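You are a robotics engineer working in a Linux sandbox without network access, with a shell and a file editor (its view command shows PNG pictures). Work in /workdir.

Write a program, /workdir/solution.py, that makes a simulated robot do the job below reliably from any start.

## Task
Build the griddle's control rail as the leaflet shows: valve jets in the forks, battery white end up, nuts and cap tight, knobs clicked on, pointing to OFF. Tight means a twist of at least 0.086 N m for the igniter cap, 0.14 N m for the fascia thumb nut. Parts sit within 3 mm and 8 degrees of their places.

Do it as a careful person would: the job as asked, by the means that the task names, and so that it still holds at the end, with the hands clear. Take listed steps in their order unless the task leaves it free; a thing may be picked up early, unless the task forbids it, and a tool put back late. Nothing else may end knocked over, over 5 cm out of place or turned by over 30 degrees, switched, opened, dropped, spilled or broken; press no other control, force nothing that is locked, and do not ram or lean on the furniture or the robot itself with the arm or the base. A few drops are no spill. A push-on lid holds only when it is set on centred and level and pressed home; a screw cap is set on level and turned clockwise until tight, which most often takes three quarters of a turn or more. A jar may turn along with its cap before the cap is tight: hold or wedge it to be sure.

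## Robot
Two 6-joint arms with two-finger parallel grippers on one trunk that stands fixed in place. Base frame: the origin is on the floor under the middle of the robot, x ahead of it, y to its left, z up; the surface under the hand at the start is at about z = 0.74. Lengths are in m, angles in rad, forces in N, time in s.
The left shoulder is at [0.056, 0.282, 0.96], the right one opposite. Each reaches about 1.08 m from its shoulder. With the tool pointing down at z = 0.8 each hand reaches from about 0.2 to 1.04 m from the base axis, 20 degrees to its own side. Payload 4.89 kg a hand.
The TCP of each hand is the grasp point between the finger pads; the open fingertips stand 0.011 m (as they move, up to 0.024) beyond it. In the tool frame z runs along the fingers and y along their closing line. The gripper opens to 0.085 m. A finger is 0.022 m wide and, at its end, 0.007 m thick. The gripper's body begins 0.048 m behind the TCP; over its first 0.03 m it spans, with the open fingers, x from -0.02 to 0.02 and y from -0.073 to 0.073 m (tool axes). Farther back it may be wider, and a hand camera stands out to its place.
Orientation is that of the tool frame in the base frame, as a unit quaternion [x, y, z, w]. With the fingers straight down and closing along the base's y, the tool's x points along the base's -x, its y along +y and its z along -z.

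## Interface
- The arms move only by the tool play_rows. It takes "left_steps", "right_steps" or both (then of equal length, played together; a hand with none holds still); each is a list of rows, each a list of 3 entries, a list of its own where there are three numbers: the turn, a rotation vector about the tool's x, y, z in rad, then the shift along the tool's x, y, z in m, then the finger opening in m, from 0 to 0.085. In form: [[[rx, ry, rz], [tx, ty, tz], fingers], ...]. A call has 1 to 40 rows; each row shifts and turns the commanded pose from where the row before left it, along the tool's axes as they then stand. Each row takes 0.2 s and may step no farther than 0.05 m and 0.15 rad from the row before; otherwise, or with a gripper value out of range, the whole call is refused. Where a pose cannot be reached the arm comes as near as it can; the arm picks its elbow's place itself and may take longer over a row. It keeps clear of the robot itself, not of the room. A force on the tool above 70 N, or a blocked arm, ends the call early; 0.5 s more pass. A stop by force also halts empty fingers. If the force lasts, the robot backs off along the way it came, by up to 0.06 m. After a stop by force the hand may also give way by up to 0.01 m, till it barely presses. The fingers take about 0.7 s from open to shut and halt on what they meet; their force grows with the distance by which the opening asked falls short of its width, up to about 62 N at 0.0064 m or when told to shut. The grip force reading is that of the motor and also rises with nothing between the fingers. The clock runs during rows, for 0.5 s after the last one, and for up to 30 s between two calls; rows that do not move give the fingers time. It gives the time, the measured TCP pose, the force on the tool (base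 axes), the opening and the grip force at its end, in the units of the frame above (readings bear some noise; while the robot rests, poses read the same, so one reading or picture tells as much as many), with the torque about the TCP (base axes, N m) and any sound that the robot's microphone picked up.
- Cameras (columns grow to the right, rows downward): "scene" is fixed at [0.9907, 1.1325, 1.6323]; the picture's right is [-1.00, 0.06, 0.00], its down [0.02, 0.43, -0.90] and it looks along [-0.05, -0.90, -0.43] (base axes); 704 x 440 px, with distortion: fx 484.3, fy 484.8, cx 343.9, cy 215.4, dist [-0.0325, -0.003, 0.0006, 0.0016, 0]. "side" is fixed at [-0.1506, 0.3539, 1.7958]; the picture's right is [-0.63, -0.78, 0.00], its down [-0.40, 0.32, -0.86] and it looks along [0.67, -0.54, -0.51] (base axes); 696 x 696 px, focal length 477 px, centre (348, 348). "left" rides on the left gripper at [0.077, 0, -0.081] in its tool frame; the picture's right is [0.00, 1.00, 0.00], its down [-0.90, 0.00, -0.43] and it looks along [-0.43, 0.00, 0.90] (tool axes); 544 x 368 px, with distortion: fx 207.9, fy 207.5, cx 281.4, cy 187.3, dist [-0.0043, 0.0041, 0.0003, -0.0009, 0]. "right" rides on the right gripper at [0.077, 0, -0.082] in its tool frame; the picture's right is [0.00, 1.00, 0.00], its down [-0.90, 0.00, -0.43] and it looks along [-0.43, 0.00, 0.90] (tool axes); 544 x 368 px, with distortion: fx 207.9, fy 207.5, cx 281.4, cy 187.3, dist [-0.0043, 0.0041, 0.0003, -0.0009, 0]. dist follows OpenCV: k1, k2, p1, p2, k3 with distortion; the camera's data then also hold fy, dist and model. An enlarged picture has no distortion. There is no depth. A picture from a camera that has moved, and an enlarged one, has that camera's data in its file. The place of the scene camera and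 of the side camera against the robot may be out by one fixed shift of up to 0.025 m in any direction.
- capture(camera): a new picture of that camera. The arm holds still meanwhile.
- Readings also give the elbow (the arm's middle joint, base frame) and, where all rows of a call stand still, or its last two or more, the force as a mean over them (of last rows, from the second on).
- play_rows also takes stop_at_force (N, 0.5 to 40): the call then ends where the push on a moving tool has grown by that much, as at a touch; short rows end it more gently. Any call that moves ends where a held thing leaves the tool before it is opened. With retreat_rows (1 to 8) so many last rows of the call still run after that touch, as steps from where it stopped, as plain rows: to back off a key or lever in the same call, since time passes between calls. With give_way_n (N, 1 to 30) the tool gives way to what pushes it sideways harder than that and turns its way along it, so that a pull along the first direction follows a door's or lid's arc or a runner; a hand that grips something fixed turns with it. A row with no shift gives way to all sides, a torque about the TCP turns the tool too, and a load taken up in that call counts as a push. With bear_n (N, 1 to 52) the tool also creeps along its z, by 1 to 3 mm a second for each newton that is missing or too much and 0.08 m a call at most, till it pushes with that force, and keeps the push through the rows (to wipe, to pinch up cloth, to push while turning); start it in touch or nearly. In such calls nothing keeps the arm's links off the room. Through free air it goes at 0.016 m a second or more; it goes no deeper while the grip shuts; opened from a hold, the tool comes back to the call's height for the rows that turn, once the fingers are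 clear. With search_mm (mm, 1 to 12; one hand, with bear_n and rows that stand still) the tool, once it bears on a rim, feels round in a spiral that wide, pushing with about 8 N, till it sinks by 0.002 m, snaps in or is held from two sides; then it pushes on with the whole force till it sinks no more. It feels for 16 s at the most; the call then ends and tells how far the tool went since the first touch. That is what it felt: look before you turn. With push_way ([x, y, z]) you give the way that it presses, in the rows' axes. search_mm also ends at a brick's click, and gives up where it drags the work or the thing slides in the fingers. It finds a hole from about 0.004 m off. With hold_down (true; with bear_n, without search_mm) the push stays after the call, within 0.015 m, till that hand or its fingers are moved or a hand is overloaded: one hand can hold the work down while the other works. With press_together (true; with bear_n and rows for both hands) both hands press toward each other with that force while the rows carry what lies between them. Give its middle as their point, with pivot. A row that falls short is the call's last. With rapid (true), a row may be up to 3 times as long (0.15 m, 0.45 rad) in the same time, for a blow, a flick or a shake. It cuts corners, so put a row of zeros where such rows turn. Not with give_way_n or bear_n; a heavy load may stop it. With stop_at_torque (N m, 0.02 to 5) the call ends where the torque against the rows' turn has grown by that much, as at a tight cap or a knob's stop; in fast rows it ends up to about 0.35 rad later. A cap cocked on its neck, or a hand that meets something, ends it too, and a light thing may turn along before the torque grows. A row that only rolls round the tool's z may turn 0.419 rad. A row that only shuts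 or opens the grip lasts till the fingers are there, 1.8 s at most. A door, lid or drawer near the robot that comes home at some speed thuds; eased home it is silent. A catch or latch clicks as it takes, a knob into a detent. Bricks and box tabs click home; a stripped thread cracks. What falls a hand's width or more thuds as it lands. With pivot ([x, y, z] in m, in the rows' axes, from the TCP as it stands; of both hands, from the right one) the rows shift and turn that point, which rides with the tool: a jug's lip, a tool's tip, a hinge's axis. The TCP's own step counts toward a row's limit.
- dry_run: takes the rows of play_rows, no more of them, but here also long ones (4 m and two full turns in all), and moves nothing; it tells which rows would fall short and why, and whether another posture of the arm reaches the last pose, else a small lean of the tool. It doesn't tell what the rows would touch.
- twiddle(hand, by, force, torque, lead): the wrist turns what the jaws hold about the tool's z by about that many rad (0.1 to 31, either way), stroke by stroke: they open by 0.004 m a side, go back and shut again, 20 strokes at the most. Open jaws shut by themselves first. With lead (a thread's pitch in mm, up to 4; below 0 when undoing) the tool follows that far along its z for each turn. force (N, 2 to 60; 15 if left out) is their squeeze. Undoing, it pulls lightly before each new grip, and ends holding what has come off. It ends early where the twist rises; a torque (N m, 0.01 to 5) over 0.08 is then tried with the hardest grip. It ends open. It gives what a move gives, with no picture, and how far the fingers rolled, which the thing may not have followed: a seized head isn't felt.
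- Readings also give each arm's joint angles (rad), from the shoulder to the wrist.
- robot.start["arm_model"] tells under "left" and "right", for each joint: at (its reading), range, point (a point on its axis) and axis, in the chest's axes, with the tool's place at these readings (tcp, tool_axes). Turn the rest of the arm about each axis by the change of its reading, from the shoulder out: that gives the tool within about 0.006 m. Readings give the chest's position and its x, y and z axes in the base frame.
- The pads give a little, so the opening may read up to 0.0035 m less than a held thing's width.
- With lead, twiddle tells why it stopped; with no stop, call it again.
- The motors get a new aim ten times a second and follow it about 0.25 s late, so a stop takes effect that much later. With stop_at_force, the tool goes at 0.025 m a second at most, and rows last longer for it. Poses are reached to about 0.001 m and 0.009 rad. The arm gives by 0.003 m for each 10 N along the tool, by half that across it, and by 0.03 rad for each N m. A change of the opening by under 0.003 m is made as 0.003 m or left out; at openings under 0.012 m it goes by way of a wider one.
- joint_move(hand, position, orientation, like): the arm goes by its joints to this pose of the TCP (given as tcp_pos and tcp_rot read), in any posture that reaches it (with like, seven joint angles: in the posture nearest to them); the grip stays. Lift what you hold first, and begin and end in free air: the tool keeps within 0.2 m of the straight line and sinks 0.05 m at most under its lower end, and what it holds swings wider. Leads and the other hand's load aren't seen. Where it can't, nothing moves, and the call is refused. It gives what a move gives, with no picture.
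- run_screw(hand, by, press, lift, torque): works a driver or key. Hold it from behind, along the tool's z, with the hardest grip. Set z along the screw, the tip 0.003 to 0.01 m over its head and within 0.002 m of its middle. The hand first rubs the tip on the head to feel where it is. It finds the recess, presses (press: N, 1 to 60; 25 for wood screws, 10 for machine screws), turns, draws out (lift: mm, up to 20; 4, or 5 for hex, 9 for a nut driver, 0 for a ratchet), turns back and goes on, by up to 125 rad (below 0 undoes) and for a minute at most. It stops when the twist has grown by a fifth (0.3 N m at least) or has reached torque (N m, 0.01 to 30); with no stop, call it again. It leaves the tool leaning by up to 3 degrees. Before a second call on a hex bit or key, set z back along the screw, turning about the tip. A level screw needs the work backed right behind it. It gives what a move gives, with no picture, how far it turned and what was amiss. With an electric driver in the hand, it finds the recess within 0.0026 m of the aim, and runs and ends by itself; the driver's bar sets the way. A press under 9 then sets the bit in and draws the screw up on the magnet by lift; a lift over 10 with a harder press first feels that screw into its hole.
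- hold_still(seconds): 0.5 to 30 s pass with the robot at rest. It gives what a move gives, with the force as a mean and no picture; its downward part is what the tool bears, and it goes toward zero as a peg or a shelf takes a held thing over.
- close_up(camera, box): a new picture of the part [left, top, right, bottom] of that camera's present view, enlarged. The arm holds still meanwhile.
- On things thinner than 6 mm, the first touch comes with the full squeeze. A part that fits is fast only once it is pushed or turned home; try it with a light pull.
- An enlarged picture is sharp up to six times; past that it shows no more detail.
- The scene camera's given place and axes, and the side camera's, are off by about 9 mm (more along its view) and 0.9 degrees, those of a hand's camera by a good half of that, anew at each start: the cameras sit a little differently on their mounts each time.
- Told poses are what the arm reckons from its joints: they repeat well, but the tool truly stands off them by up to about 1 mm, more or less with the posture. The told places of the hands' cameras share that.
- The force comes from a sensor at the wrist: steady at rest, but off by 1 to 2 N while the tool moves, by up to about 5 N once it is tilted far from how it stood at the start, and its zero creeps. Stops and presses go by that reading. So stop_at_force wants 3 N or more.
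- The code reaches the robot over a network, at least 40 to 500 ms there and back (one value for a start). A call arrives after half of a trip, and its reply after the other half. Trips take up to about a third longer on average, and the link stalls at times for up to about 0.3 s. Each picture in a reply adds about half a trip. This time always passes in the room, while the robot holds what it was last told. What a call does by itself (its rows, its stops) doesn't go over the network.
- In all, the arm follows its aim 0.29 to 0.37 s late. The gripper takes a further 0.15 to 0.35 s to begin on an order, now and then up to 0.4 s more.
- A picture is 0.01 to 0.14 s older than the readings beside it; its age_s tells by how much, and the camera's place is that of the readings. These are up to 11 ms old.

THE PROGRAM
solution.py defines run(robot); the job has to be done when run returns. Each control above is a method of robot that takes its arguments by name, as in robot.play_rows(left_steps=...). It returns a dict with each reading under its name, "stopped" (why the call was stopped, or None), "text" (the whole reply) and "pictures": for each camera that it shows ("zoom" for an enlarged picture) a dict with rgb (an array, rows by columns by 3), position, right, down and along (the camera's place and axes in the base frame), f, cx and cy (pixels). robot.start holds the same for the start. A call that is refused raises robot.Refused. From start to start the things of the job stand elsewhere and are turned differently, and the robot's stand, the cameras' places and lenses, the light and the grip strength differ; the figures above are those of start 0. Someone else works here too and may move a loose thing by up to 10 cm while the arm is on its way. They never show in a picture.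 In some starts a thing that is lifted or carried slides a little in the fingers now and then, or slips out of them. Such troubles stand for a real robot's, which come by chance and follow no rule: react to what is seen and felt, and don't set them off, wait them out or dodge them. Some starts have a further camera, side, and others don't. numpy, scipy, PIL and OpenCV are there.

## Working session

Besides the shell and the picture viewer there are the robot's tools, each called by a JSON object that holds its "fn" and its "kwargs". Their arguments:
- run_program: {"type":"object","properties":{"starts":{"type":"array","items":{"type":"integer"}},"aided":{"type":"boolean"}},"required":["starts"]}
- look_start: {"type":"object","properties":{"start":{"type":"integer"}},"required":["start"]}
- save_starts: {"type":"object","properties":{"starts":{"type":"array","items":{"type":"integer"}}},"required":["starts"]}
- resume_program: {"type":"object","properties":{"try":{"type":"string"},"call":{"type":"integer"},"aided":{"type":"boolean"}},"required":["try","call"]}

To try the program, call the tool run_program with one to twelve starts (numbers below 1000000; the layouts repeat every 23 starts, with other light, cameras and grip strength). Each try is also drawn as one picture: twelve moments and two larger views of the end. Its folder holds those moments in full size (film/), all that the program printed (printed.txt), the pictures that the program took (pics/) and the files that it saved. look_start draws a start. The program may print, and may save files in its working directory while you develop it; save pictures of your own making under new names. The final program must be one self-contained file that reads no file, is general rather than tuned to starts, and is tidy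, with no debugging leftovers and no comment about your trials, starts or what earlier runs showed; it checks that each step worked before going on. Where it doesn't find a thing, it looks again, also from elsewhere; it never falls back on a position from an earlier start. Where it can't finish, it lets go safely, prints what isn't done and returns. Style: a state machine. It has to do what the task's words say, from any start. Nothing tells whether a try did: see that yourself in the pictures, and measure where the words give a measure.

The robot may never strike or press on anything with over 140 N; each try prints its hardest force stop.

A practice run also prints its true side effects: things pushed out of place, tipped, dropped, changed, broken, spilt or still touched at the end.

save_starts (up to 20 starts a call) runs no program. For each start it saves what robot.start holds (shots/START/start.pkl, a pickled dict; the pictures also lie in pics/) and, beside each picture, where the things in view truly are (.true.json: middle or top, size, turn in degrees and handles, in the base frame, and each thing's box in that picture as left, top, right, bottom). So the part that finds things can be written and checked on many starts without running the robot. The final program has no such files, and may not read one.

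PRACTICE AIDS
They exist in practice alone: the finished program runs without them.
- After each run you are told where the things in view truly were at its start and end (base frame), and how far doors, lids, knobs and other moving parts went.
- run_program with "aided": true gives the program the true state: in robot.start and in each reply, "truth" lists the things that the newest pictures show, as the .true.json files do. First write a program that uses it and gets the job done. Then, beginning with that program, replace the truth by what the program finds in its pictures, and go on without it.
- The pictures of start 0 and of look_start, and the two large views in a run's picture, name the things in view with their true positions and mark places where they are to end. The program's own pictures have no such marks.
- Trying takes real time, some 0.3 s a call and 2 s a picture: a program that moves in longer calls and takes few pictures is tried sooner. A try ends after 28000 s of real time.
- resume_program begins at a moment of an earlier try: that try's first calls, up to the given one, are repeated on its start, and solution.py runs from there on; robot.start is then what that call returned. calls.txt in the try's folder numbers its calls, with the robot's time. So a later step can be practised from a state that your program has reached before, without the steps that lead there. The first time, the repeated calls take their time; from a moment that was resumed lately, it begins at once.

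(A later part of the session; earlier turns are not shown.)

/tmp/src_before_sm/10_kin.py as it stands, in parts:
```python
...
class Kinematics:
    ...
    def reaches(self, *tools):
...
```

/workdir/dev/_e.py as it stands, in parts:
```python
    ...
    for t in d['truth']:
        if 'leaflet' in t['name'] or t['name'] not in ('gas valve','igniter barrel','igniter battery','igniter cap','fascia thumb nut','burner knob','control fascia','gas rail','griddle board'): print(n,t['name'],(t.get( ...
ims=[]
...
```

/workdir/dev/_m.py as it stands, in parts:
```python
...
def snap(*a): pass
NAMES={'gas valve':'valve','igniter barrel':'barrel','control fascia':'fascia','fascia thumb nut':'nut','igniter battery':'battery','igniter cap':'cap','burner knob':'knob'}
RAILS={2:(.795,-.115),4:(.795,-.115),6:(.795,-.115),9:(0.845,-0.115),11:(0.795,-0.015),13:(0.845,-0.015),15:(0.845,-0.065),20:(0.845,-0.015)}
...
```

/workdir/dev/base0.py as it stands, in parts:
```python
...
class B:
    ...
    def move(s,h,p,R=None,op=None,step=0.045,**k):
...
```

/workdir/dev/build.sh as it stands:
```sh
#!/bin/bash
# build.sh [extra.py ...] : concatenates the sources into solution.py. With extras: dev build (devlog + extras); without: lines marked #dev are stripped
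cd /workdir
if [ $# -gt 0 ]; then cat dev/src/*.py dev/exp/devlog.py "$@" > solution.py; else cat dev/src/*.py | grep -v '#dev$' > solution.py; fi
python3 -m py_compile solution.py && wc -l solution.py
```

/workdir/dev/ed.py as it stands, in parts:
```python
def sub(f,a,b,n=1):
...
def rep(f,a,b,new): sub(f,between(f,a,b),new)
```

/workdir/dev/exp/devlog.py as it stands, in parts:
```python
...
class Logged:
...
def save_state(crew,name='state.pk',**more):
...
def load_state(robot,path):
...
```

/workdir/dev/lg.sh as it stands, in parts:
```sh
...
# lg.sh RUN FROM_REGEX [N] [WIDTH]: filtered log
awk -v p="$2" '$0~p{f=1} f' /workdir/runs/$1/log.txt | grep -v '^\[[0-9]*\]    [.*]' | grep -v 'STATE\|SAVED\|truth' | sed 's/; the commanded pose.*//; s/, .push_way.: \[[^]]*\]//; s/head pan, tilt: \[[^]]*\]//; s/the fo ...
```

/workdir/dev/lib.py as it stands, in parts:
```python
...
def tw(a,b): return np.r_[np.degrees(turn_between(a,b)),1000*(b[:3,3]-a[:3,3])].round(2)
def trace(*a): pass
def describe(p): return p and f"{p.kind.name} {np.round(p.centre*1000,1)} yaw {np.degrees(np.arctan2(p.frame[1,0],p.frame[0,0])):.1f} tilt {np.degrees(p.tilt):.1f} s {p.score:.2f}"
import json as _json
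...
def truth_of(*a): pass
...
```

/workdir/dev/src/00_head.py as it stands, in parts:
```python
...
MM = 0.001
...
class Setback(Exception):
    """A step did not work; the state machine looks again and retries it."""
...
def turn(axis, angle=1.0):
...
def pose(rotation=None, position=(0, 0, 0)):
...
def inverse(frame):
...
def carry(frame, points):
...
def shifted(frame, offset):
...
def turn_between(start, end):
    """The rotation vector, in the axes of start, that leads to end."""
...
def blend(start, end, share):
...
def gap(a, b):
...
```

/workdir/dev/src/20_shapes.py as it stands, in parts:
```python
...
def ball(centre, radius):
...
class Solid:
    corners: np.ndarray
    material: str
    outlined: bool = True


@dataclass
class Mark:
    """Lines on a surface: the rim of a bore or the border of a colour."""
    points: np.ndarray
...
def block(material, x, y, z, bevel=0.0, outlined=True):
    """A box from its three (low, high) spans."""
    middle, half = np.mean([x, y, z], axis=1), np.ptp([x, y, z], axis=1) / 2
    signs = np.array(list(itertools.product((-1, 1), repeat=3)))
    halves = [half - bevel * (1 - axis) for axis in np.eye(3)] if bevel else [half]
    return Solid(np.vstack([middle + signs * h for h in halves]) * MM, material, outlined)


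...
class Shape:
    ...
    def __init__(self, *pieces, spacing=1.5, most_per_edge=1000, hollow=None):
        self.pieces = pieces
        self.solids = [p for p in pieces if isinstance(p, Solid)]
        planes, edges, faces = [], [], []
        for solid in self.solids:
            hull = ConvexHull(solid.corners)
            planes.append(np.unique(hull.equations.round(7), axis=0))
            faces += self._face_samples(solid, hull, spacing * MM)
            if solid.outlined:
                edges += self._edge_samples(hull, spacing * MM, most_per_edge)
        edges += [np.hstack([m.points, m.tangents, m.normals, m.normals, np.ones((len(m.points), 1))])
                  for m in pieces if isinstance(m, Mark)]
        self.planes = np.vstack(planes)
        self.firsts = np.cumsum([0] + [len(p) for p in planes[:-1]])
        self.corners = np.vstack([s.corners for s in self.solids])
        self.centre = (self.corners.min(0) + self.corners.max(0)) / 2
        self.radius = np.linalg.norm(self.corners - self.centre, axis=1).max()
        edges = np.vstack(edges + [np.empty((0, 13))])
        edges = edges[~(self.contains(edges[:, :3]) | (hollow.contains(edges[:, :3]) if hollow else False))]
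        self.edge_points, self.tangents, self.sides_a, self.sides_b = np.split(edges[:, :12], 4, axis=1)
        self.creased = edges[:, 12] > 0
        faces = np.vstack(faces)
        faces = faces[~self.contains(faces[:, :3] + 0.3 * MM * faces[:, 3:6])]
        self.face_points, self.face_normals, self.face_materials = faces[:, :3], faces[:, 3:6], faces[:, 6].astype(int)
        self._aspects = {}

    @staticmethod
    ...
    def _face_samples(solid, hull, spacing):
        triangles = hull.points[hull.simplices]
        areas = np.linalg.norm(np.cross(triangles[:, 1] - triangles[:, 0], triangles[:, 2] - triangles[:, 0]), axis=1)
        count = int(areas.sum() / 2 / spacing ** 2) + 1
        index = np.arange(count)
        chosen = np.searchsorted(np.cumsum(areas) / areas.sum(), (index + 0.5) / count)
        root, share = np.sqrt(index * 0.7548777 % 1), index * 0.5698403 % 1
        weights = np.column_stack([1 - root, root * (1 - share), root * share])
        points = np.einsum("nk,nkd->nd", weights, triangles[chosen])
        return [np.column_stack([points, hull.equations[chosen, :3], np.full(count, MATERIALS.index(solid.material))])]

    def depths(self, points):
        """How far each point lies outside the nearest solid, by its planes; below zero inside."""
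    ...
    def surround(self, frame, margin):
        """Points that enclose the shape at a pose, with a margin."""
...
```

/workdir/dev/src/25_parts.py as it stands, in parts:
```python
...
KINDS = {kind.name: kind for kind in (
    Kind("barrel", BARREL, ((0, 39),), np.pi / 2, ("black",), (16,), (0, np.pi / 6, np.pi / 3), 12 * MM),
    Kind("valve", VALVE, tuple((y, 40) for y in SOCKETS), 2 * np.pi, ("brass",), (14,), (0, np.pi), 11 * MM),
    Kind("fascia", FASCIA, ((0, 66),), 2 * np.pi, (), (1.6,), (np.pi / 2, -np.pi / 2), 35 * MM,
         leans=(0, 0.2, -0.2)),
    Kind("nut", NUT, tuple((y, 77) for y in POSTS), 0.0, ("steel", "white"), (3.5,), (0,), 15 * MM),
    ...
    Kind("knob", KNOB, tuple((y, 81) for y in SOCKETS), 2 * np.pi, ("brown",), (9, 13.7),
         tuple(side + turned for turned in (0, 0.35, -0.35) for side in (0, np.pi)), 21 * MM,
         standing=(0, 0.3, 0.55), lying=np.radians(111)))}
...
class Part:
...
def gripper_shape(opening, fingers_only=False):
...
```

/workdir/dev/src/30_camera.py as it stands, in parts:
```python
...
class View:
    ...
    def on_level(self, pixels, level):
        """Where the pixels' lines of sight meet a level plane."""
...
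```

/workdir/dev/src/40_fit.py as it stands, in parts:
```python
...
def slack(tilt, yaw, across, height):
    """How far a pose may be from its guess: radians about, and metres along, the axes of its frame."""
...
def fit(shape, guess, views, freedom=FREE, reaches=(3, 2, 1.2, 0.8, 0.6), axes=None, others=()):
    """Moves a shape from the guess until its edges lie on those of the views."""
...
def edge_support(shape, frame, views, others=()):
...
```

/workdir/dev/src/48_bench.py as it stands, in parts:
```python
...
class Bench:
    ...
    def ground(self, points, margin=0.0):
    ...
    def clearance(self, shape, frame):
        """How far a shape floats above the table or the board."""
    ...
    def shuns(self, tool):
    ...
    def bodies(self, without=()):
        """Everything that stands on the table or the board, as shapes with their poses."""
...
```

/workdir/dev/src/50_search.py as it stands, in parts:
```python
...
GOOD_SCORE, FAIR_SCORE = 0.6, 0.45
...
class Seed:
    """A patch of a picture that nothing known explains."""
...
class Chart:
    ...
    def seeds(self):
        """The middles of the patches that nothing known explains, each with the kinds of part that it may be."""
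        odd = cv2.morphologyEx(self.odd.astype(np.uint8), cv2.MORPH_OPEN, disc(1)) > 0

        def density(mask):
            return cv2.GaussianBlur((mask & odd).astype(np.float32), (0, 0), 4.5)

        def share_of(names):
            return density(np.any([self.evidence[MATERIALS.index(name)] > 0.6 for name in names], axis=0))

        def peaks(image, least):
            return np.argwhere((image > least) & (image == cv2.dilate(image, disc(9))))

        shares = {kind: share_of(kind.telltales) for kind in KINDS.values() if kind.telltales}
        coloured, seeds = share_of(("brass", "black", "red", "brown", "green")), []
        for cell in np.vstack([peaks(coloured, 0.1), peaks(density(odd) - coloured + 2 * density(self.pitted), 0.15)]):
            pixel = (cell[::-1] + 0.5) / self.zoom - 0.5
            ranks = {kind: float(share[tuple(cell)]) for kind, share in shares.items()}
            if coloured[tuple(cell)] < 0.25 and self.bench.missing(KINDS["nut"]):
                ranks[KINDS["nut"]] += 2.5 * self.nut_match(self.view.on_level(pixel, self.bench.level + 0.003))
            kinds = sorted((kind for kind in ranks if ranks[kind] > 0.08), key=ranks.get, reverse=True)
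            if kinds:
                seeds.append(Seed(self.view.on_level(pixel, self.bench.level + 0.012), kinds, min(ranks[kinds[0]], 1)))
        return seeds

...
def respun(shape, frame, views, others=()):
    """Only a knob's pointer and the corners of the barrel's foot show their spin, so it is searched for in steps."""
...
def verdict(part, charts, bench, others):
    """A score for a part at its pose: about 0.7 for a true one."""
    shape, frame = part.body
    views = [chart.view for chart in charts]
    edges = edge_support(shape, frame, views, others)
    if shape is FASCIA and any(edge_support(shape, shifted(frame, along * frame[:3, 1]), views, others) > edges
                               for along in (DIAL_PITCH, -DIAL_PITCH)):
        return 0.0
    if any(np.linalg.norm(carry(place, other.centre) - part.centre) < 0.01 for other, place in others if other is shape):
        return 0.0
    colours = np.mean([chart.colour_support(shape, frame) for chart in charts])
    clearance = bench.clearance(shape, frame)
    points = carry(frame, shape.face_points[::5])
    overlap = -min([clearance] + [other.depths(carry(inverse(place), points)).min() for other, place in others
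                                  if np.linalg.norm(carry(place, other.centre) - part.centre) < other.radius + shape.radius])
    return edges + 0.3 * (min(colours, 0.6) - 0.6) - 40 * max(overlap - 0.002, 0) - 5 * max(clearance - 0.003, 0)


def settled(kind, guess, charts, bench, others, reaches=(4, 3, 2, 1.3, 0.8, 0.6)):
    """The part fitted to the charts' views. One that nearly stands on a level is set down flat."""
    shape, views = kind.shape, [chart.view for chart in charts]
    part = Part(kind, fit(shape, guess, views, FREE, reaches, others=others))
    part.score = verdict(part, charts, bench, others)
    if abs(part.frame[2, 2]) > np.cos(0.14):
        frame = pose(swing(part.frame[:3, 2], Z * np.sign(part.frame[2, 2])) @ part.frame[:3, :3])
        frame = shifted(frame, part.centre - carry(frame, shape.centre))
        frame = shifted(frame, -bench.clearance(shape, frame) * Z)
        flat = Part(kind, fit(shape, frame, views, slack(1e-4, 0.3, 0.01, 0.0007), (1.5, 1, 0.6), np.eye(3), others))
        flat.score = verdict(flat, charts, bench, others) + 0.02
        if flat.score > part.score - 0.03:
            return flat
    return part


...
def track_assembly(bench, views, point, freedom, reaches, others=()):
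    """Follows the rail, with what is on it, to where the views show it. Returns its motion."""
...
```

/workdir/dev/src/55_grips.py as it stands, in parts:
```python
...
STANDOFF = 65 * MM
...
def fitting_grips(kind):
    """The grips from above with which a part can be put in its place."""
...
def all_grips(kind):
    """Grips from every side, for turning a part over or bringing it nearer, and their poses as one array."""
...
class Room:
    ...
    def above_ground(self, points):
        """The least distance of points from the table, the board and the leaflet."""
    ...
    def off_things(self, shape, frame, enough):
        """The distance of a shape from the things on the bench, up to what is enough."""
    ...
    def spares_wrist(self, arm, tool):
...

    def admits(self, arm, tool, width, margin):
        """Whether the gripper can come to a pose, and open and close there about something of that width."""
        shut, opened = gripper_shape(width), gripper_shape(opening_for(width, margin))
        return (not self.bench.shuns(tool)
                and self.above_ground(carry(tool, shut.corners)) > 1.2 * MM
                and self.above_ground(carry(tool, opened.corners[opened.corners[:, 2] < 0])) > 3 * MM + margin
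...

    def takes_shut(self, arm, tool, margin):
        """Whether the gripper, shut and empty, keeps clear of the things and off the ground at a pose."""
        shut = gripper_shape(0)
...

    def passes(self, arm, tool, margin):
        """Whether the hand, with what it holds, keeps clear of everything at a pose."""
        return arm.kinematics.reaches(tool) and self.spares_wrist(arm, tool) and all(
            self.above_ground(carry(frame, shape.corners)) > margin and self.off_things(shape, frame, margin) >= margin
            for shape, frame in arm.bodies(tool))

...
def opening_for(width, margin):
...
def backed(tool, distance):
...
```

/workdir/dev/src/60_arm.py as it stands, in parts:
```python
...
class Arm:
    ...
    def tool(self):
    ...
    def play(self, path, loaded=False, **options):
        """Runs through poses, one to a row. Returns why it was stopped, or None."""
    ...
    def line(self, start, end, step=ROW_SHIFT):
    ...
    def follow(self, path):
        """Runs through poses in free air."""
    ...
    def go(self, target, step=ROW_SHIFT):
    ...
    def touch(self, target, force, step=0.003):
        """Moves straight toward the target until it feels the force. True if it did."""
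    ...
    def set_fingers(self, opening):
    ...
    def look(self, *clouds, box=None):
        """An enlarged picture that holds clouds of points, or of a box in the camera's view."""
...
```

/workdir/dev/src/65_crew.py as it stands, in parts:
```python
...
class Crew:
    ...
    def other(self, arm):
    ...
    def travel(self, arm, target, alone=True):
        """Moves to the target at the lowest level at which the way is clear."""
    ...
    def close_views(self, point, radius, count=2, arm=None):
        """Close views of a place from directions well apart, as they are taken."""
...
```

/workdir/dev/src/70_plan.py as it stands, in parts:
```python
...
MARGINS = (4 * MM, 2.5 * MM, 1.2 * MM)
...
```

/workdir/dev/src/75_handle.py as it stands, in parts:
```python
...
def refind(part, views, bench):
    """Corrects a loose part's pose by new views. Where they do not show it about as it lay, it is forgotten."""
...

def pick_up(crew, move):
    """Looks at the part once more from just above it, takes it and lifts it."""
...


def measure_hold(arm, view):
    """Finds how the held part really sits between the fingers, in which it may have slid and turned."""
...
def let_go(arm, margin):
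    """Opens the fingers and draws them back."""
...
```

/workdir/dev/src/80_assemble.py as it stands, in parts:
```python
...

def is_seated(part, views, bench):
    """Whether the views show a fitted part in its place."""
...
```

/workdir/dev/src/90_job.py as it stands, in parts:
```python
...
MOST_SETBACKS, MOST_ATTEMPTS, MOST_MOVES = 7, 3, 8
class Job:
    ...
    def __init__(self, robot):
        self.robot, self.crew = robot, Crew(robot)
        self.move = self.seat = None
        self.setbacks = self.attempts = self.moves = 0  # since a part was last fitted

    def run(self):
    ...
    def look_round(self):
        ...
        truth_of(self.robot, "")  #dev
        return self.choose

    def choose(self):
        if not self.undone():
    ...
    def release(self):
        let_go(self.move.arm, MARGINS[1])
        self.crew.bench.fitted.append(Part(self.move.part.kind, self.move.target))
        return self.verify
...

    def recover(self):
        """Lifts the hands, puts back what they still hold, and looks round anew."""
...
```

```bash
cd /workdir && sed -n 405,420p runs/024_start42/calls.txt; ls runs/024_start42/*.pk | grep state; cat > dev/exp/knobturn.py <<'EOF'
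def run(robot):
    robot = Logged(robot)
    crew, s = load_state(robot, '/workdir/runs/024_start42/state11.pk')
    arm = crew.arms[1]; arm.opening = 0.0
    def show():
        arm.look(ball(arm.tool[:3,3],0.06)); truth_of(robot,'knob','rail','valve')
    show()
    for k in range(4):
        arm.play([arm.aim @ pose(turn(Z, a)) for a in (0.018, 0.036)], loaded=True)
    show()
    arm.set_fingers(0.033); show()
    arm.set_fingers(0)
    for k in range(6):
        arm.play([shifted(arm.aim, 0.001*Z), shifted(arm.aim, 0.002*Z)], loaded=True)
    show()
    for k in range(6):
        arm.play([shifted(arm.aim, -0.001*Z), shifted(arm.aim, -0.002*Z)], loaded=True, stop_at_force=30)
    arm.set_fingers(0.033); show()
EOF
dev/build.sh dev/exp/knobturn.py
```

```text
405 1087.0 s play_rows
406 1088.2 s play_rows
407 1090.2 s play_rows
408 1092.2 s play_rows
409 1092.3 s close_up
410 1096.5 s play_rows
411 1098.5 s play_rows
412 1100.5 s play_rows
413 1102.4 s play_rows
414 1104.4 s play_rows
415 1106.3 s play_rows
416 1107.7 s play_rows
417 1109.2 s play_rows
418 1109.4 s close_up
419 1115.1 s play_rows
420 1115.2 s close_up
runs/024_start42/state1.pk
runs/024_start42/state10.pk
runs/024_start42/state11.pk
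runs/024_start42/state2.pk
runs/024_start42/state3.pk
runs/024_start42/state4.pk
runs/024_start42/state5.pk
runs/024_start42/state6.pk
runs/024_start42/state7.pk
runs/024_start42/state8.pk
runs/024_start42/state9.pk
2693 solution.py
```

{"fn": "resume_program", "kwargs": {"try": "024_start42", "call": 415, "aided": true}}

```text
start 42: the program ran to its end; ended at 1132 s after 25 calls; force stops 0; side effects: none; picture: runs/025_start42/film.png
truly, at the start (base frame, m): gas valve middle [0.852, 0.228, 0.783], turned -83.0 degrees; gas valve middle [0.774, 0.173, 0.783], turned 35.0 degrees; gas valve middle [0.738, 0.002, 0.783], turned 164.0 degrees; gas valve middle [0.972, 0.226, 0.783], turned -66.0 degrees; igniter barrel middle [0.74, 0.094, 0.778], turned 166.0 degrees; igniter battery middle [0.687, -0.227, 0.765], turned 156.0 degrees; control fascia middle [1.011, -0.244, 0.752], turned -90.0 degrees; burner knob middle [0.886, -0.614, 0.753], turned 16.0 degrees; burner knob middle [0.756, -0.448, 0.765], turned 159.0 degrees; burner knob middle [0.958, -0.548, 0.765], turned 33.0 degrees; burner knob middle [0.82, -0.484, 0.765], turned -122.0 degrees; igniter cap middle [0.739, -0.284, 0.766], turned 91.0 degrees; fascia thumb nut middle [0.671, -0.155, 0.747], turned 162.0 degrees; fascia thumb nut middle [0.74, -0.35, 0.759], turned -90.0 degrees
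truly, at the end (base frame, m): gas valve middle [0.855, -0.018, 0.823], turned -89.0 degrees; gas valve middle [0.859, -0.242, 0.823], turned -89.0 degrees; gas valve middle [0.86, -0.307, 0.823], turned -89.0 degrees; gas valve middle [0.856, -0.083, 0.823], turned -90.0 degrees; igniter barrel middle [0.842, -0.163, 0.818], turned 89.0 degrees; igniter battery middle [0.842, -0.162, 0.829], turned 144.0 degrees; control fascia middle [0.842, -0.164, 0.824], turned -89.0 degrees; burner knob middle [0.886, -0.614, 0.753], turned 16.0 degrees; burner knob middle [0.756, -0.448, 0.765], turned 159.0 degrees; burner knob middle [0.841, -0.083, 0.846], turned -88.0 degrees; burner knob middle [0.84, -0.018, 0.846], turned -89.0 degrees; igniter cap middle [0.842, -0.163, 0.848], turned 57.0 degrees; fascia thumb nut middle [0.846, -0.358, 0.837], turned 123.0 degrees; fascia thumb nut middle [0.839, 0.032, 0.837], turned -127.0 degrees; gas rail middle [0.842, -0.15, 0.798], turned -89.0 degrees; griddle board middle [0.86, -0.165, 0.753], turned -90.0 degrees
```

```bash
cd /workdir && cat runs/025_start42/log.txt | sed 's/; the commanded pose.*//' | tr -s ' ' | sed "s/('gas valve', //g; s/'burner knob'/K/g" | cut -c1-600
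```

```text
[1] > hold_still r {'seconds': 0.5} [841.4 -83.4 866. ] F [-0.2 0.5 2.6] M [-0.03 -0.21 0. ] w 0.0236 
[396] * close_up right t=None
[396] truth [[0.855, -0.018, 0.823], -89.0, 0, [0.792, 0.854]), [0.859, -0.243, 0.823], -89.0, 0, [0.792, 0.854]), [0.86, -0.308, 0.823], -89.0, 0, [0.792, 0.854]), [0.856, -0.083, 0.823], -89.0, 1, [0.792, 0.854]), (K, [0.886, -0.614, 0.753], 16.0, 0, [0.74, 0.766]), (K, [0.756, -0.448, 0.765], 159.0, 0, [0.752, 0.778]), (K, [0.842, -0.083, 0.847], -81.0, 1, [0.833, 0.86]), (K, [0.84, -0.018, 0.846], -89.0, 0, [0.833, 0.859]), ('gas rail', [0.842, -0.15, 0.798], -89.0, 0, [0.752, 0.844])]
[397] . 2 r [841.3 -83.2 865.9] F [-0.2 0.1 2.4] M [ 0.04 -0.15 0.03] w 0.0236 
[398] . 2 r [841.4 -83.2 866. ] F [-0.2 0.7 3.1] M [ 0.02 -0.26 0.04] w 0.0236 
[399] . 2 r [841.1 -83.3 865.9] F [-0.9 0.5 2.4] M [ 0.05 -0.2 0.04] w 0.0236 
[400] . 2 r [841.2 -83.3 865.9] F [-0.2 0.4 2.7] M [ 0.02 -0.11 0.04] w 0.0236 
[401] * close_up right t=None
[401] truth [[0.855, -0.018, 0.823], -89.0, 0, [0.792, 0.854]), [0.859, -0.243, 0.823], -89.0, 0, [0.792, 0.854]), [0.86, -0.308, 0.823], -89.0, 0, [0.792, 0.854]), [0.856, -0.083, 0.823], -91.0, 1, [0.792, 0.854]), (K, [0.886, -0.614, 0.753], 16.0, 0, [0.74, 0.766]), (K, [0.756, -0.448, 0.765], 159.0, 0, [0.752, 0.778]), (K, [0.842, -0.083, 0.847], -89.0, 1, [0.833, 0.86]), (K, [0.84, -0.018, 0.846], -89.0, 0, [0.833, 0.859]), ('gas rail', [0.842, -0.15, 0.798], -89.0, 0, [0.752, 0.844])]
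[402] . 1 r [841.3 -83.5 864.8] F [-0.4 0.3 -0.1] M [-0.05 -0.06 -0.02] w 0.0329 
[403] * close_up right t=None
[403] truth [[0.855, -0.018, 0.823], -89.0, 0, [0.792, 0.854]), [0.859, -0.243, 0.823], -89.0, 0, [0.792, 0.854]), [0.86, -0.308, 0.823], -89.0, 0, [0.792, 0.854]), [0.856, -0.083, 0.823], -91.0, 0, [0.792, 0.854]), (K, [0.886, -0.614, 0.753], 16.0, 0, [0.74, 0.766]), (K, [0.756, -0.448, 0.765], 159.0, 0, [0.752, 0.778]), (K, [0.841, -0.083, 0.846], -88.0, 0, [0.833, 0.859]), (K, [0.84, -0.018, 0.846], -89.0, 0, [0.833, 0.859]), ('gas rail', [0.842, -0.15, 0.798], -89.0, 0, [0.752, 0.844])]
[404] . 1 r [841.2 -83.6 866. ] F [-0.6 -0.1 2.2] M [-0.07 -0.11 -0.01] w 0.0239 
[405] . 2 r [841.2 -83.6 866.3] F [-0.5 -0.2 -1.5] M [ 0. -0.09 -0.01] w 0.0239 
[406] . 2 r [841.4 -83.7 867.9] F [-0.2 0.1 -2.5] M [-0.01 -0.07 -0.02] w 0.0239 
[407] . 2 r [841.4 -83.7 867.9] F [-0.3 0.3 -8.6] M [-0.04 -0.07 -0.01] w 0.0239 
[408] . 2 r [841.4 -83.6 868. ] F [ -1.3 0.4 -14.2] M [-0.06 -0.14 -0.01] w 0.0239 
[409] . 2 r [841.6 -83.8 868.4] F [ -1. 0.1 -19. ] M [-0.07 -0.09 -0.04] w 0.0239 
[410] . 2 r [841.3 -84.2 869.9] F [ -0.2 -2.3 -20.6] M [-0.02 -0.15 -0.01] w 0.0239 
[411] * close_up right t=None
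[411] truth [[0.855, -0.018, 0.826], -89.0, 0, [0.795, 0.857]), [0.859, -0.243, 0.824], -89.0, 0, [0.793, 0.855]), [0.86, -0.308, 0.824], -89.0, 0, [0.793, 0.854]), [0.856, -0.084, 0.827], -90.0, 0, [0.796, 0.858]), (K, [0.886, -0.614, 0.753], 16.0, 0, [0.74, 0.766]), (K, [0.756, -0.448, 0.765], 159.0, 0, [0.752, 0.778]), (K, [0.841, -0.084, 0.85], -88.0, 0, [0.837, 0.864]), (K, [0.84, -0.019, 0.849], -89.0, 0, [0.836, 0.862]), ('gas rail', [0.842, -0.15, 0.799], -89.0, 0, [0.752, 0.847])]
[412] > 2 r {'stop_at_force': 30} [841.4 -83.7 868.9] F [ -1.8 0.5 -18.8] M [ 0. -0.14 -0.02] w 0.0239 
[413] > 2 r {'stop_at_force': 30} [841.4 -83.6 867.9] F [ 0.6 0. -15.5] M [-0.02 -0.18 -0.01] w 0.0239 
[414] > 2 r {'stop_at_force': 30} [841.3 -83.8 867.8] F [ -0.2 2.4 -10.7] M [ 0.07 -0.14 -0.01] w 0.0239 
[415] > 2 r {'stop_at_force': 30} [841.4 -83.8 867.8] F [-1.7 0.3 -4.9] M [ 0.03 -0.08 -0.01] w 0.0239 
[416] > 2 r {'stop_at_force': 30} [841.7 -83.8 867. ] F [-1.2 -0.3 -0.7] M [ 0.05 -0.18 -0.01] w 0.0239 
[417] > 2 r {'stop_at_force': 30} [841.5 -83.6 866.2] F [-1.1 -0.2 2.3] M [ 0.04 -0.15 -0.02] w 0.0239 
[418] . 1 r [841.4 -83.6 865. ] F [-0.9 -0.2 0. ] M [ 0.05 -0.14 0.01] w 0.0325 
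[419] * close_up right t=None
[419] truth [[0.855, -0.018, 0.823], -89.0, 0, [0.792, 0.854]), [0.859, -0.242, 0.823], -89.0, 0, [0.792, 0.854]), [0.86, -0.307, 0.823], -89.0, 0, [0.792, 0.854]), [0.856, -0.083, 0.823], -90.0, 0, [0.792, 0.854]), (K, [0.886, -0.614, 0.753], 16.0, 0, [0.74, 0.766]), (K, [0.756, -0.448, 0.765], 159.0, 0, [0.752, 0.778]), (K, [0.841, -0.083, 0.846], -88.0, 0, [0.833, 0.859]), (K, [0.84, -0.018, 0.846], -89.0, 0, [0.833, 0.859]), ('gas rail', [0.842, -0.15, 0.798], -89.0, 0, [0.752, 0.844])]
```

```bash
cd /workdir && cat dev/ed.py; cat dev/src/40_fit.py | sed -n 60,143p; grep -h "\] after" runs/02[2-4]*/log.txt | sed 's/.*after //; s/[][]//g' | python3 -c "
import sys,numpy as np
a=np.array([[float(x) for x in l.split()] for l in sys.stdin]); print(len(a)); print(np.percentile(np.abs(a),[0,1,50,95,99,100],axis=0).round(2))"
```

```text
def sub(f,a,b,n=1):
    f='/workdir/dev/src/'+f
    s=open(f).read(); assert s.count(a)>=1,(f,a); assert n==0 or s.count(a)==n,(f,a,s.count(a)); open(f,'w').write(s.replace(a,b))
def between(f,a,b):
    s=open('/workdir/dev/src/'+f).read(); i=s.index(a); j=s.index(b,i) if b else len(s); return s[i:j]
def rep(f,a,b,new): sub(f,between(f,a,b),new)
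    def rates(self, frame):
        """How the offsets follow a turn and a shift of the shape, about and along a frame's axes."""
        camera = self.view.frame
        slope = (self.pixels - self.view.middle) / self.view.focal
        pull = np.column_stack([self.normals, -np.sum(self.normals * slope, axis=1)]) * self.scale[:, None]
        pull = pull @ camera[:3, :3].T @ frame[:3, :3]
        return np.hstack([np.cross(carry(inverse(frame), self.points), pull), pull])

    def support(self):
        """For each sample, how well an edge bears it out, from 0 to 1."""
        sigma = np.hypot(0.9, 0.3 * MM * self.scale)
        return np.minimum(1, 1.6 * self.strengths) * np.exp(-0.5 * (self.offsets / sigma) ** 2)


def edges_of(bodies, views, others):
    return [Edges.of(*body, view, [*others, *bodies[:index], *bodies[index + 1:]])
            for index, body in enumerate(bodies) for view in views]


def moved(bodies, motion):
    return [(shape, motion @ frame) for shape, frame in bodies]


def twisted(twist):
    return pose(turn(twist[:3]), twist[3:])


def slack(tilt, yaw, across, height):
    """How far a pose may be from its guess: radians about, and metres along, the axes of its frame."""
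    return np.array([tilt, tilt, yaw, across, across, height])


FREE = slack(0.5, 0.5, 0.02, 0.02)
EDGE_TRUST = 0.1


def robust_step(terms, so_far, spreads, reach):
    """The change of some unknowns that best closes the offsets of edges, each given with its rates.

    The unknowns, which have changed so far already, are held to their spreads.
    """
    total = np.zeros(len(spreads))
    for share in (1.0, 0.55, 0.3):
        matrix, vector = np.diag(spreads ** -2.0), -(so_far + total) / spreads ** 2
        for match, rates in terms:
            weighted = rates.T * EDGE_TRUST * match.weights(share * reach * MM)
            matrix, vector = matrix + weighted @ rates, vector + weighted @ match.offsets
        change = np.linalg.solve(matrix, vector)
        total += change
        for match, rates in terms:
            match.offsets = match.offsets - rates @ change
    return total


def displacement(bodies, anchor, views, freedom, reaches, others=()):
    """The one motion, about an anchor, that brings the edges of shapes at their poses onto those of the views.

    Reaches are in millimetres.
    """
    twist, motion = np.zeros(6), np.eye(4)
    for reach in reaches:
        matches = [match.seek(reach * MM) for match in edges_of(moved(bodies, motion), views, others)]
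        pivot = shifted(anchor, anchor[:3, :3] @ twist[3:])
        twist = twist + robust_step([(match, match.rates(pivot)) for match in matches], twist, freedom, reach)
        motion = anchor @ twisted(twist) @ inverse(anchor)
    return motion


def fit(shape, guess, views, freedom=FREE, reaches=(3, 2, 1.2, 0.8, 0.6), axes=None, others=()):
    """Moves a shape from the guess until its edges lie on those of the views."""
    anchor = pose(guess[:3, :3] if axes is None else axes, carry(guess, shape.centre))
    return displacement([(shape, guess)], anchor, views, freedom, reaches, others) @ guess


def joint_support(bodies, views, others=()):
    """The share of the edges of shapes at their poses that the views bear out; outlines count double."""
    matches = [match.seek(0.7 * MM) for match in edges_of(bodies, views, others)]
    weights = np.concatenate([1.0 + match.outline for match in matches])
    return float(np.concatenate([match.support() for match in matches]) @ weights / max(weights.sum(), 30))


def edge_support(shape, frame, views, others=()):
    return joint_support([(shape, frame)], views, others)

265
[[0.65 0.   0.   0.   0.   0.   0.  ]
 [0.71 0.   0.   0.   0.01 0.   0.01]
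 [0.8  0.08 0.08 0.16 0.25 0.28 0.44]
 [0.87 0.24 0.25 0.98 0.81 0.73 1.36]
 [0.89 0.34 0.34 1.84 1.17 0.93 1.69]
 [0.91 0.4  0.45 8.7  1.36 1.06 1.91]]
```

```bash
cd /workdir && grep -n "centre\b" dev/src/*.py | grep -v "^dev/src/20" | cut -c1-170; cat dev/_n.py
```

```text
dev/src/25_parts.py:110:    def centre(self):
dev/src/25_parts.py:111:        return carry(self.frame, self.kind.shape.centre)
dev/src/30_camera.py:28:    def tool_for(self, centre, distance, heading, slant, lean=0.0):
dev/src/30_camera.py:32:        return pose(rotation, centre - distance * sight - rotation @ self.mount[:3, 3])
dev/src/40_fit.py:130:    anchor = pose(guess[:3, :3] if axes is None else axes, carry(guess, shape.centre))
dev/src/50_search.py:80:    def nut_match(self, centre):
dev/src/50_search.py:83:        return max(self.match(NUT, pose(rotation, centre - rotation @ NUT.centre), 6).max() for rotation in rotations) - 0.06
dev/src/50_search.py:154:        rise = -np.min((shape.corners - shape.centre) @ rotation[2])
dev/src/50_search.py:156:        frame = pose(rotation, middle - rotation @ shape.centre)
dev/src/50_search.py:184:    if any(np.linalg.norm(carry(place, other.centre) - part.centre) < 0.01 for other, place in others if other is shape):
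dev/src/50_search.py:190:                                  if np.linalg.norm(carry(place, other.centre) - part.centre) < other.radius + shape.radius])
dev/src/50_search.py:201:        frame = shifted(frame, part.centre - carry(frame, shape.centre))
dev/src/70_plan.py:107:        rest = shifted(rest, -carry(rest, self.kind.shape.centre) * [1, 1, 0])
dev/src/70_plan.py:122:        costs = (np.linalg.norm(spots - self.part.centre, axis=1)
dev/src/70_plan.py:134:        for arm in sorted(self.crew.arms, key=lambda arm: -arm.side * self.part.centre[1]):
dev/src/70_plan.py:173:        distances = {other: part.distances(other.centre[None])[0] for other in bench.loose
dev/src/70_plan.py:182:    bench.loose = [other for other in bench.loose if all(part.distances(other.centre[None])[0] > 0.04 for part in parts)]
dev/src/75_handle.py:14:    trace("refound", describe(found), 1000 * (found.centre - part.centre))  #dev
dev/src/75_handle.py:54:    shape, centre = held.kind.shape, carry(tool, held.centre)
dev/src/75_handle.py:58:        guess = pose(turn(tool[:3, 1], pitch), centre + slide) @ pose(None, -centre) @ tool @ held.frame
dev/src/75_handle.py:70:    offset = likeliest_offset(best.centre - centre, unit(best.centre - view.eye), 40e-6 / shape.radius)
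dev/src/75_handle.py:71:    for p in (best,): trace("hold", round(straight.score, 2), round(askew.score, 2), round(edge_support(*best.body, [view]), 2), tw(pose(None, hel
dev/src/75_handle.py:72:    arm.held = Part(held.kind, inverse(tool) @ shifted(best.frame, centre + offset - best.centre))
dev/src/75_handle.py:109:        crew.inspect(Seed(part.centre, [part.kind], 1), FAIR_SCORE, arm)
dev/src/80_assemble.py:113:def recentre(arm, tool):
dev/src/80_assemble.py:130:        recentre(arm, upright)
dev/src/80_assemble.py:150:        recentre(arm, upright)
dev/src/80_assemble.py:194:    views = list(crew.close_views(part.centre, 0.08, arm=arm))
dev/src/80_assemble.py:195:    track_assembly(bench, views, part.centre, slack(1e-4, 0.02, 0.005, 0.001), (6, 4, 3, 2, 1.3, 0.8, 0.6))
exec(open('_m.py').read().split("if __name__=='__main__'")[0])
for n in map(int,sys.argv[1:]):
    crew=synth(n); bench=crew.bench; out=f'{n}:'; t0=time.time(); worst=0
    for k in KINDS.values():
        for step in range(16):
            if not bench.open_seats(k) or not any(p.kind is k for p in bench.loose): break
            t=time.time()
            try: m=plan_step(crew,k)
            except Setback as e:
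                out+=f' FAIL({k.name} {[describe(p) for p in bench.loose if p.kind is k]})'; bench.loose=[p for p in bench.loose if p.kind is not k]; bench.fitted+=[Part(k,s) for s in bench.open_seats(k)]; break
            finally: worst=max(worst,time.time()-t)
            if isinstance(m,Haul): out+=' HAUL'; m.part.frame=m.target; continue
            l=np.degrees([lean_of(m.part.frame@m.grip.tool),lean_of(m.target@m.grip.tool)]).round().astype(int)
            out+=f" {m.part.kind.name[:3]}{m.arm.hand[0].upper()}{'' if m.final else '>'}{f'({l[0]},{l[1]})' if l.any() else ''}{'' if m.margin==MARGINS[0] else '!'}"
            m.part.frame=m.target
            if m.final: bench.loose.remove(m.part); bench.fitted.append(m.part)
    print(out,f'| {time.time()-t0:.0f}s worst {worst:.0f}s',flush=True)
```

```bash
cd /workdir && for r in runs/0{14,15,16,17,18,19,20,21,22,23,24}*; do grep -B3 "SETBACK.*slipped" $r/log.txt 2>/dev/null | grep -v "^--" | grep "left the tool\|SETBACK\|w 0.00" | tr -s ' ' | cut -c1-110 | sed "s|^|$(basename $r) |"; done | head -70
```

```text
020_start5 [299] SETBACK the nut slipped from the fingers
020_start8 [157] > 4 l [914.8 174.2 820.7] F [-0.2 0.2 -0.4] M [-0.03 -0.01 -0.01] w 0.0 | stopped in row 4 (left hand): 
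020_start8 [157] SETBACK the valve slipped from the fingers
020_start9 [490] > 10 l [791.5 -80. 914.7] F [-0.4 -1. -0.1] M [ 0.12 -0.08 0. ] w 0.0 | heard: thud | stopped in row 6 (
020_start9 [490] SETBACK the knob slipped from the fingers
022_start11 [238] > 4 r [910.8 -45.1 804.2] F [-0.8 0.1 0.4] M [-0.03 -0.12 -0.01] w 0.0468 stopped in row 4 (right hand):
022_start11 [238] SETBACK the fascia slipped from the fingers
022_start11 [476] > 9 r [ 820.8 -219.6 909.2] F [-1.7 0.7 -0.7] M [-0.07 -0.26 -0.01] w 0.0 stopped in row 9 (right hand):
022_start11 [476] SETBACK the knob slipped from the fingers
022_start11 [588] > 4 r [ 818.3 -328.8 813.7] F [-2. 1.1 -0.2] M [-0.12 -0.26 0.06] w 0.0 stopped in row 4 (right hand): t
022_start11 [588] SETBACK the knob slipped from the fingers
022_start12 [141] > 4 l [666.5 320.7 821.2] F [-0.3 0.2 -1. ] M [-0.05 -0.03 -0.02] w 0.0079 | stopped in row 4 (left hand
022_start12 [141] SETBACK the valve slipped from the fingers
022_start12 [143] . 1 l [666.4 320.7 821. ] F [-0.1 0.1 -0.9] M [-0.03 -0.01 -0.04] w 0.0079 
022_start12 [144] > 7 l [666.4 320.6 870.7] F [-0.2 -0.1 -0.4] M [ 0. -0.03 -0.03] w 0.0 | stopped in row 7 (left hand): t
022_start12 [144] SETBACK the valve slipped from the fingers
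022_start13 [134] > 4 l [855.6 312. 821.2] F [-0.8 -0.5 0.4] M [-0.03 -0.02 -0.01] w 0.0081 stopped in row 4 (left hand): 
022_start13 [134] SETBACK the valve slipped from the fingers
024_start31 [122] > 4 l [699.4 213.9 834.3] F [ 0.1 0. -0.1] M [ 0. 0.03 -0.02] w 0.0 stopped in row 4 (left hand): the he
024_start31 [122] SETBACK the valve slipped from the fingers
024_start36 [176] . 4 l [994.7 306.9 850.3] F [ 0.5 -0.7 -0.5] M [ 0.1 0.09 -0.03] w 0.0079 
024_start36 [177] > 17 l [942. 282.6 930.2] F [ 0.3 -0.2 0.3] M [ 0.05 0.06 -0.02] w 0.0 stopped in row 4 (left hand): the
024_start36 [177] SETBACK the valve slipped from the fingers
024_start37 [99] > 11 l [721.8 259.8 863.5] F [-0.3 0.2 0.2] M [-0.05 -0.04 -0.01] w 0.0 stopped in row 5 (left hand): the
024_start37 [99] SETBACK the barrel slipped from the fingers
024_start50 [103] > 6 l [732.4 36.7 822.4] F [-0.5 0.2 0. ] M [-0.04 -0.05 0. ] w 0.0 stopped in row 5 (left hand): the he
024_start50 [103] SETBACK the barrel slipped from the fingers
024_start50 [294] > 4 r [ 623.4 -232.7 798.5] F [ 0. -1.4 -0.2] M [ 0.19 0.01 -0.02] w 0.0 stopped in row 4 (right hand): 
024_start50 [294] SETBACK the nut slipped from the fingers
024_start50 [451] > 16 r [ 762.5 -380.1 928.2] F [-0.1 -1.8 -0.2] M [ 0.22 -0.02 0.01] w 0.0 heard: thud | stopped in row 
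024_start50 [451] SETBACK the knob slipped from the fingers
024_start50 [520] > 18 r [ 708.7 -450.4 817.3] F [-1.1 -1.8 -0.3] M [ 0.24 -0.09 -0.17] w 0.0 stopped in row 15 (right han
024_start50 [520] SETBACK the knob slipped from the fingers
```

```bash
cd /workdir/dev
cat > /tmp/e.py <<'EOF'
import sys; sys.path.insert(0,'/workdir/dev')
from ed import *
# shapes
sub('20_shapes.py','''    outlined: bool = True


@dataclass
class Mark''','''    outlined: bool = True
    bevelled: bool = False  # a box whose bevels are too narrow to count as faces


@dataclass
class Mark''')
sub('20_shapes.py','for h in halves]) * MM, material, outlined)','for h in halves]) * MM, material, outlined, bevel > 0)')
sub('20_shapes.py','''        count = int(areas.sum() / 2''','''        if solid.bevelled:
            areas *= np.abs(hull.equations[:, :3]).max(axis=1) > 0.99
        count = int(areas.sum() / 2''')
sub('20_shapes.py','''        self.centre = (self.corners.min(0) + self.corners.max(0)) / 2
        self.radius = np.linalg.norm(self.corners - self.centre, axis=1).max()
''','')
sub('20_shapes.py','''        self._aspects = {}
''','''        self.centre = self.face_points.mean(axis=0)
        self.radius = np.linalg.norm(self.corners - self.centre, axis=1).max()
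        self._aspects = {}
''')
sub('25_parts.py','for turned in (0, 0.35, -0.35) for side','for turned in (np.pi / 16, -np.pi / 16) for side')
# search
sub('50_search.py','''                seeds.append(Seed(self.view.on_level(pixel, self.bench.level + 0.012), kinds, min(ranks[kinds[0]], 1)))
''','''                ground = self.bench.ground(self.view.on_level(pixel, self.bench.level + 0.012))
                seeds.append(Seed(self.view.on_level(pixel, ground + 0.012), kinds, min(ranks[kinds[0]], 1)))
''')
rep('50_search.py','    clearance = bench.clearance(shape, frame)\n    points = carry','\n\ndef settled','''    points = carry(frame, shape.face_points[::5])
    play = min([bench.clearance(shape, frame)]
               + [np.percentile(other.depths(carry(inverse(place), points)), 3) for other, place in others
                  if np.linalg.norm(carry(place, other.centre) - part.centre) < other.radius + shape.radius])
    return edges + 0.3 * (min(colours, 0.6) - 0.6) - 40 * max(-play - 0.002, 0) - 5 * max(play - 0.003, 0)
''')
# room
rep('55_grips.py','    def admits(','    def takes_shut','''    def clears(self, shape, frame, margin):
        return self.above_ground(carry(frame, shape.corners)) > margin and self.off_things(shape, frame, margin) >= margin

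    def admits(self, arm, tool, width, margin):
        """Whether the gripper can come to a pose, close there on something of that width, and lift it."""
        shut, opened = gripper_shape(width), gripper_shape(opening_for(width, margin))
        standoff = backed(tool, STANDOFF)
        way_in = [shifted(standoff, 0.06 * Z), shifted(standoff, 0.03 * Z), standoff, blend(standoff, tool, 0.5)]
        return (not self.bench.shuns(tool)
                and self.above_ground(carry(tool, shut.corners)) > 1.2 * MM
                and self.above_ground(carry(tool, opened.corners[opened.corners[:, 2] < 0])) > 3 * MM + margin
                and arm.kinematics.reaches(tool, standoff, shifted(tool, 0.03 * Z))
                and self.spares_wrist(arm, tool) and self.off_things(opened, tool, margin) >= margin
                and all(self.clears(shut, shifted(tool, height * Z), MM) for height in (0, 0.03, 0.06))
                and all(self.clears(opened, frame, margin) for frame in way_in))

''')
sub('55_grips.py','''        return arm.kinematics.reaches(tool) and self.spares_wrist(arm, tool) and all(
            self.above_ground(carry(frame, shape.corners)) > margin and self.off_things(shape, frame, margin) >= margin
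            for shape, frame in arm.bodies(tool))''','''        return (arm.kinematics.reaches(tool) and self.spares_wrist(arm, tool)
                and all(self.clears(*body, margin) for body in arm.bodies(tool)))''')
# pick
rep('75_handle.py','def pick_up(','def measure_hold','''def close_on(arm, part, grip, margin):
    """Comes down on a part from just above it and shuts the fingers."""
    tool = part.frame @ grip.tool
    arm.go(backed(tool, STANDOFF - 0.005))
    if arm.touch(tool, 5, step=0.005):
        arm.go(backed(tool, STANDOFF))
        raise Setback(f"the fingers met something on the way to the {part.kind.name}")
    arm.follow([tool])
    arm.set_fingers(0)
    trace("shut", grip.width, arm.width)  #dev
    if not grip.width - 4.5 * MM < arm.width < grip.width + 2 * MM:
        arm.set_fingers(opening_for(max(grip.width, arm.width), margin))
        arm.go(backed(tool, STANDOFF))
        raise Setback(f"the fingers did not close well on the {part.kind.name}")


def pick_up(crew, move):
    """Looks at the part once more from just above it, takes it and lifts it. The grip is shunned unless all that works."""
    arm, part, grip, bench = move.arm, move.part, move.grip, crew.bench
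    bench.shunned.append(part.frame @ grip.tool)
    arm.opening = opening_for(grip.width, move.margin)
    crew.travel(arm, backed(part.frame @ grip.tool, STANDOFF))
    refind(part, [arm.look(part.kind.shape.surround(part.frame, 0.02))], bench)
    bench.loose.remove(part)
    close_on(arm, part, grip, move.margin)
    tool = bench.shunned.pop()
    arm.held = Part(part.kind, inverse(grip.tool))
    if arm.touch(shifted(arm.aim, 0.03 * Z), 9, step=0.005):
        bench.shunned.append(tool)
        raise Setback(f"the {part.kind.name} is stuck")


''')
# verify
rep('80_assemble.py','def is_seated(',None,'''def as_seen(part, views, bench):
    """A fitted part where the views show it."""
    shape, seat = part.body
    others = bench.bodies(without=[part])
    frame = respun(shape, fit(shape, seat, views, slack(0.02, 0.05, 0.002, 0.002), others=others), views, others)
    trace("after", round(edge_support(shape, frame, views, others), 2), tw(seat, frame))  #dev
    snap("after", views[0], [(shape, frame)] + others)  #dev
    return Part(part.kind, frame, edge_support(shape, frame, views, others))


def is_seated(part, seat):
    return (part.score > FAIR_SCORE and gap(part.frame, seat) < 2.5 * MM
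            and np.linalg.norm(turn_between(seat, part.frame) * [1, 1, part.kind.period > 0]) < 0.075)


def turn_to_off(crew, move, knob):
    """Takes hold of a knob that has snapped on askew, and turns it until it points the right way."""
    arm, spin = move.arm, turn_between(knob.frame, move.target)[2]
    arm.opening = opening_for(move.grip.width, MARGINS[1])
    crew.travel(arm, backed(knob.frame @ move.grip.tool, STANDOFF))
    close_on(arm, knob, move.grip, MARGINS[1])
    arm.play(arm.line(arm.aim, arm.aim @ pose(turn(Z, -spin))) * 2, loaded=True, stop_at_torque=0.2)
    let_go(arm, MARGINS[1])
''')
sub('90_job.py','''        self.move = self.seat = None
''','''        self.move = self.seat = None
        self.unchecked = None  # a part that has been let go in its place but not yet seen there
''')
sub('90_job.py','''        return self.choose

    def choose(self):''','''        return self.examine if self.unchecked else self.choose

    def choose(self):''')
rep('90_job.py','        self.crew.bench.fitted.append(Part(','    def recover','''        self.unchecked = Part(self.move.part.kind, self.move.target)
        self.crew.bench.fitted.append(self.unchecked)
        return self.verify

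    def verify(self):
        """Looks at the part from where the hand stands."""
        part = self.unchecked
        view = self.move.arm.look(part.kind.shape.surround(part.frame, 0.02))
        truth_of(self.robot, self.move.part.kind.name, "rail")  #dev
        return self.tick_off if is_seated(as_seen(part, [view], self.crew.bench), part.frame) else self.examine

    def examine(self):
        """In doubt, looks at the part from two sides, and at the rail too."""
        bench, part = self.crew.bench, self.unchecked
        views = list(self.crew.close_views(part.centre, 0.08, arm=self.move.arm))
        track_assembly(bench, views, part.centre, slack(1e-4, 0.02, 0.005, 0.001), (6, 4, 3, 2, 1.3, 0.8, 0.6))
        seen, self.move.target = as_seen(part, views, bench), part.frame
        if is_seated(seen, part.frame):
            return self.tick_off
        self.attempts += 1
        spun = part.frame @ pose(turn(Z, turn_between(part.frame, seen.frame)[2]))
        if part.kind.name == "knob" and is_seated(seen, spun) and self.attempts <= MOST_ATTEMPTS:
            turn_to_off(self.crew, self.move, seen)
            return self.verify
        self.unchecked = None
        bench.fitted.remove(part)
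        if seen.score > GOOD_SCORE:
            bench.loose.append(seen)
        raise Setback(f"the {part.kind.name} is not seen in its place")

    def tick_off(self):
        trace("DONE", self.move.part.kind.name)  #dev
        save_state(self.crew, f"state{len(self.crew.bench.fitted)}.pk")  #dev
        self.unchecked = None
        self.setbacks = self.moves = 0
        return self.choose

''')
EOF
python3 /tmp/e.py && sed -i 's/{np.round(p.centre\*1000,1)}/{np.round(carry(p.frame,(p.kind.shape.corners.min(0)+p.kind.shape.corners.max(0))\/2)*1000,1)}/' exp/devlog.py lib.py && grep -n "centre" _m.py _j.py | head; python3 -c "
from lib import *
for k in KINDS.values(): print(k.name,k.shape.centre*1000,k.shape.radius, len(fitting_grips(k)), [(round(g.width,4),round(g.bearing,4)) for g in fitting_grips(k)[:4]])
g,_=all_grips(KINDS['valve']); print(len(g), np.unique([round(x.width,3) for x in g],return_counts=True))
"
```

```text
_m.py:10:    xy=(rr[0]['centre'][0],rr[0]['centre'][1]-0.013) if rr else (b[0]['centre'][0]-0.015,b[0]['centre'][1]) if b else RAILS[n]
_m.py:17:            f=pose(R,np.array(t['centre'])-R@k.shape.centre)
_j.py:7:        best+=[a for a in t if not any(a['name']==b['name'] and a['centre']==b['centre'] for b in best)]
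_j.py:16:    F=pose(turn(Z,np.radians(f['yaw']+90)),np.array(f['centre'])-0.0054*Z); R=pose(None,(r['centre'][0],r['centre'][1]-0.013,0.752+0.066))
_j.py:23:    print(n,'rail',np.round(R[:2,3],3),'fascia',f['centre'],'yaw',f['yaw']+90,'tilt',f['tilt'],out)
barrel [ 0.0618 -0.0329 22.7634] 0.031711598369834594 12 [(np.float64(0.0268), np.float64(0.0144)), (np.float64(0.0268), np.float64(0.0144)), (np.float64(0.0268), np.float64(0.0144)), (np.float64(0.0268), np.float64(0.0144))]
valve [ 6.8736  0.0005 23.4244] 0.03913128517475942 2 [(np.float64(0.0218), np.float64(0.0239)), (np.float64(0.0218), np.float64(0.0239))]
fascia [-0.0056  0.0121  5.4005] 0.21702694796295074 6 [(np.float64(0.058), np.float64(0.0182)), (np.float64(0.058), np.float64(0.0152)), (np.float64(0.058), np.float64(0.0175)), (np.float64(0.058), np.float64(0.0182))]
nut [-0.0371 -0.0195  7.6421] 0.012367115921106293 24 [(np.float64(0.0215), np.float64(0.0091)), (np.float64(0.0215), np.float64(0.0091)), (np.float64(0.0215), np.float64(0.0091)), (np.float64(0.0215), np.float64(0.0091))]
battery [-0.0329  0.0216 24.5828] 0.025557048867055905 24 [(np.float64(0.0138), np.float64(0.0107)), (np.float64(0.0138), np.float64(0.0107)), (np.float64(0.0138), np.float64(0.0107)), (np.float64(0.0138), np.float64(0.0107))]
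cap [-0.0079  0.0418 12.3933] 0.019183248133229323 48 [(np.float64(0.029), np.float64(0.0148)), (np.float64(0.029), np.float64(0.0148)), (np.float64(0.029), np.float64(0.0148)), (np.float64(0.029), np.float64(0.0148))]
knob [0.8645 0.0053 9.8616] 0.0222075451427612 8 [(np.float64(0.0241), np.float64(0.0121)), (np.float64(0.0241), np.float64(0.0121)), (np.float64(0.0241), np.float64(0.012)), (np.float64(0.0241), np.float64(0.012))]
3402 (array([0.008, 0.022, 0.052]), array([1562, 1656,  184]))
```

```bash
cd /workdir && grep -h -B1 "\] shut" runs/02[2-4]*/log.txt | grep " F " | sed 's/.* F \[\([^]]*\)\].*/\1/' | python3 -c "
import sys,numpy as np
a=np.array([[float(x) for x in l.split()] for l in sys.stdin]); print(len(a)); print(np.percentile(a,[0,1,10,50,90,95,99,100],axis=0).round(1))"
```

```text
377
[[-4.2 -3.4 -2.1]
 [-2.6 -1.6 -1.2]
 [-1.2 -0.9 -0.3]
 [-0.2  0.   0.5]
 [ 0.5  0.9  1.2]
 [ 0.7  1.2  1.5]
 [ 1.1  2.8  2.2]
 [ 4.8  3.2  3.5]]
```

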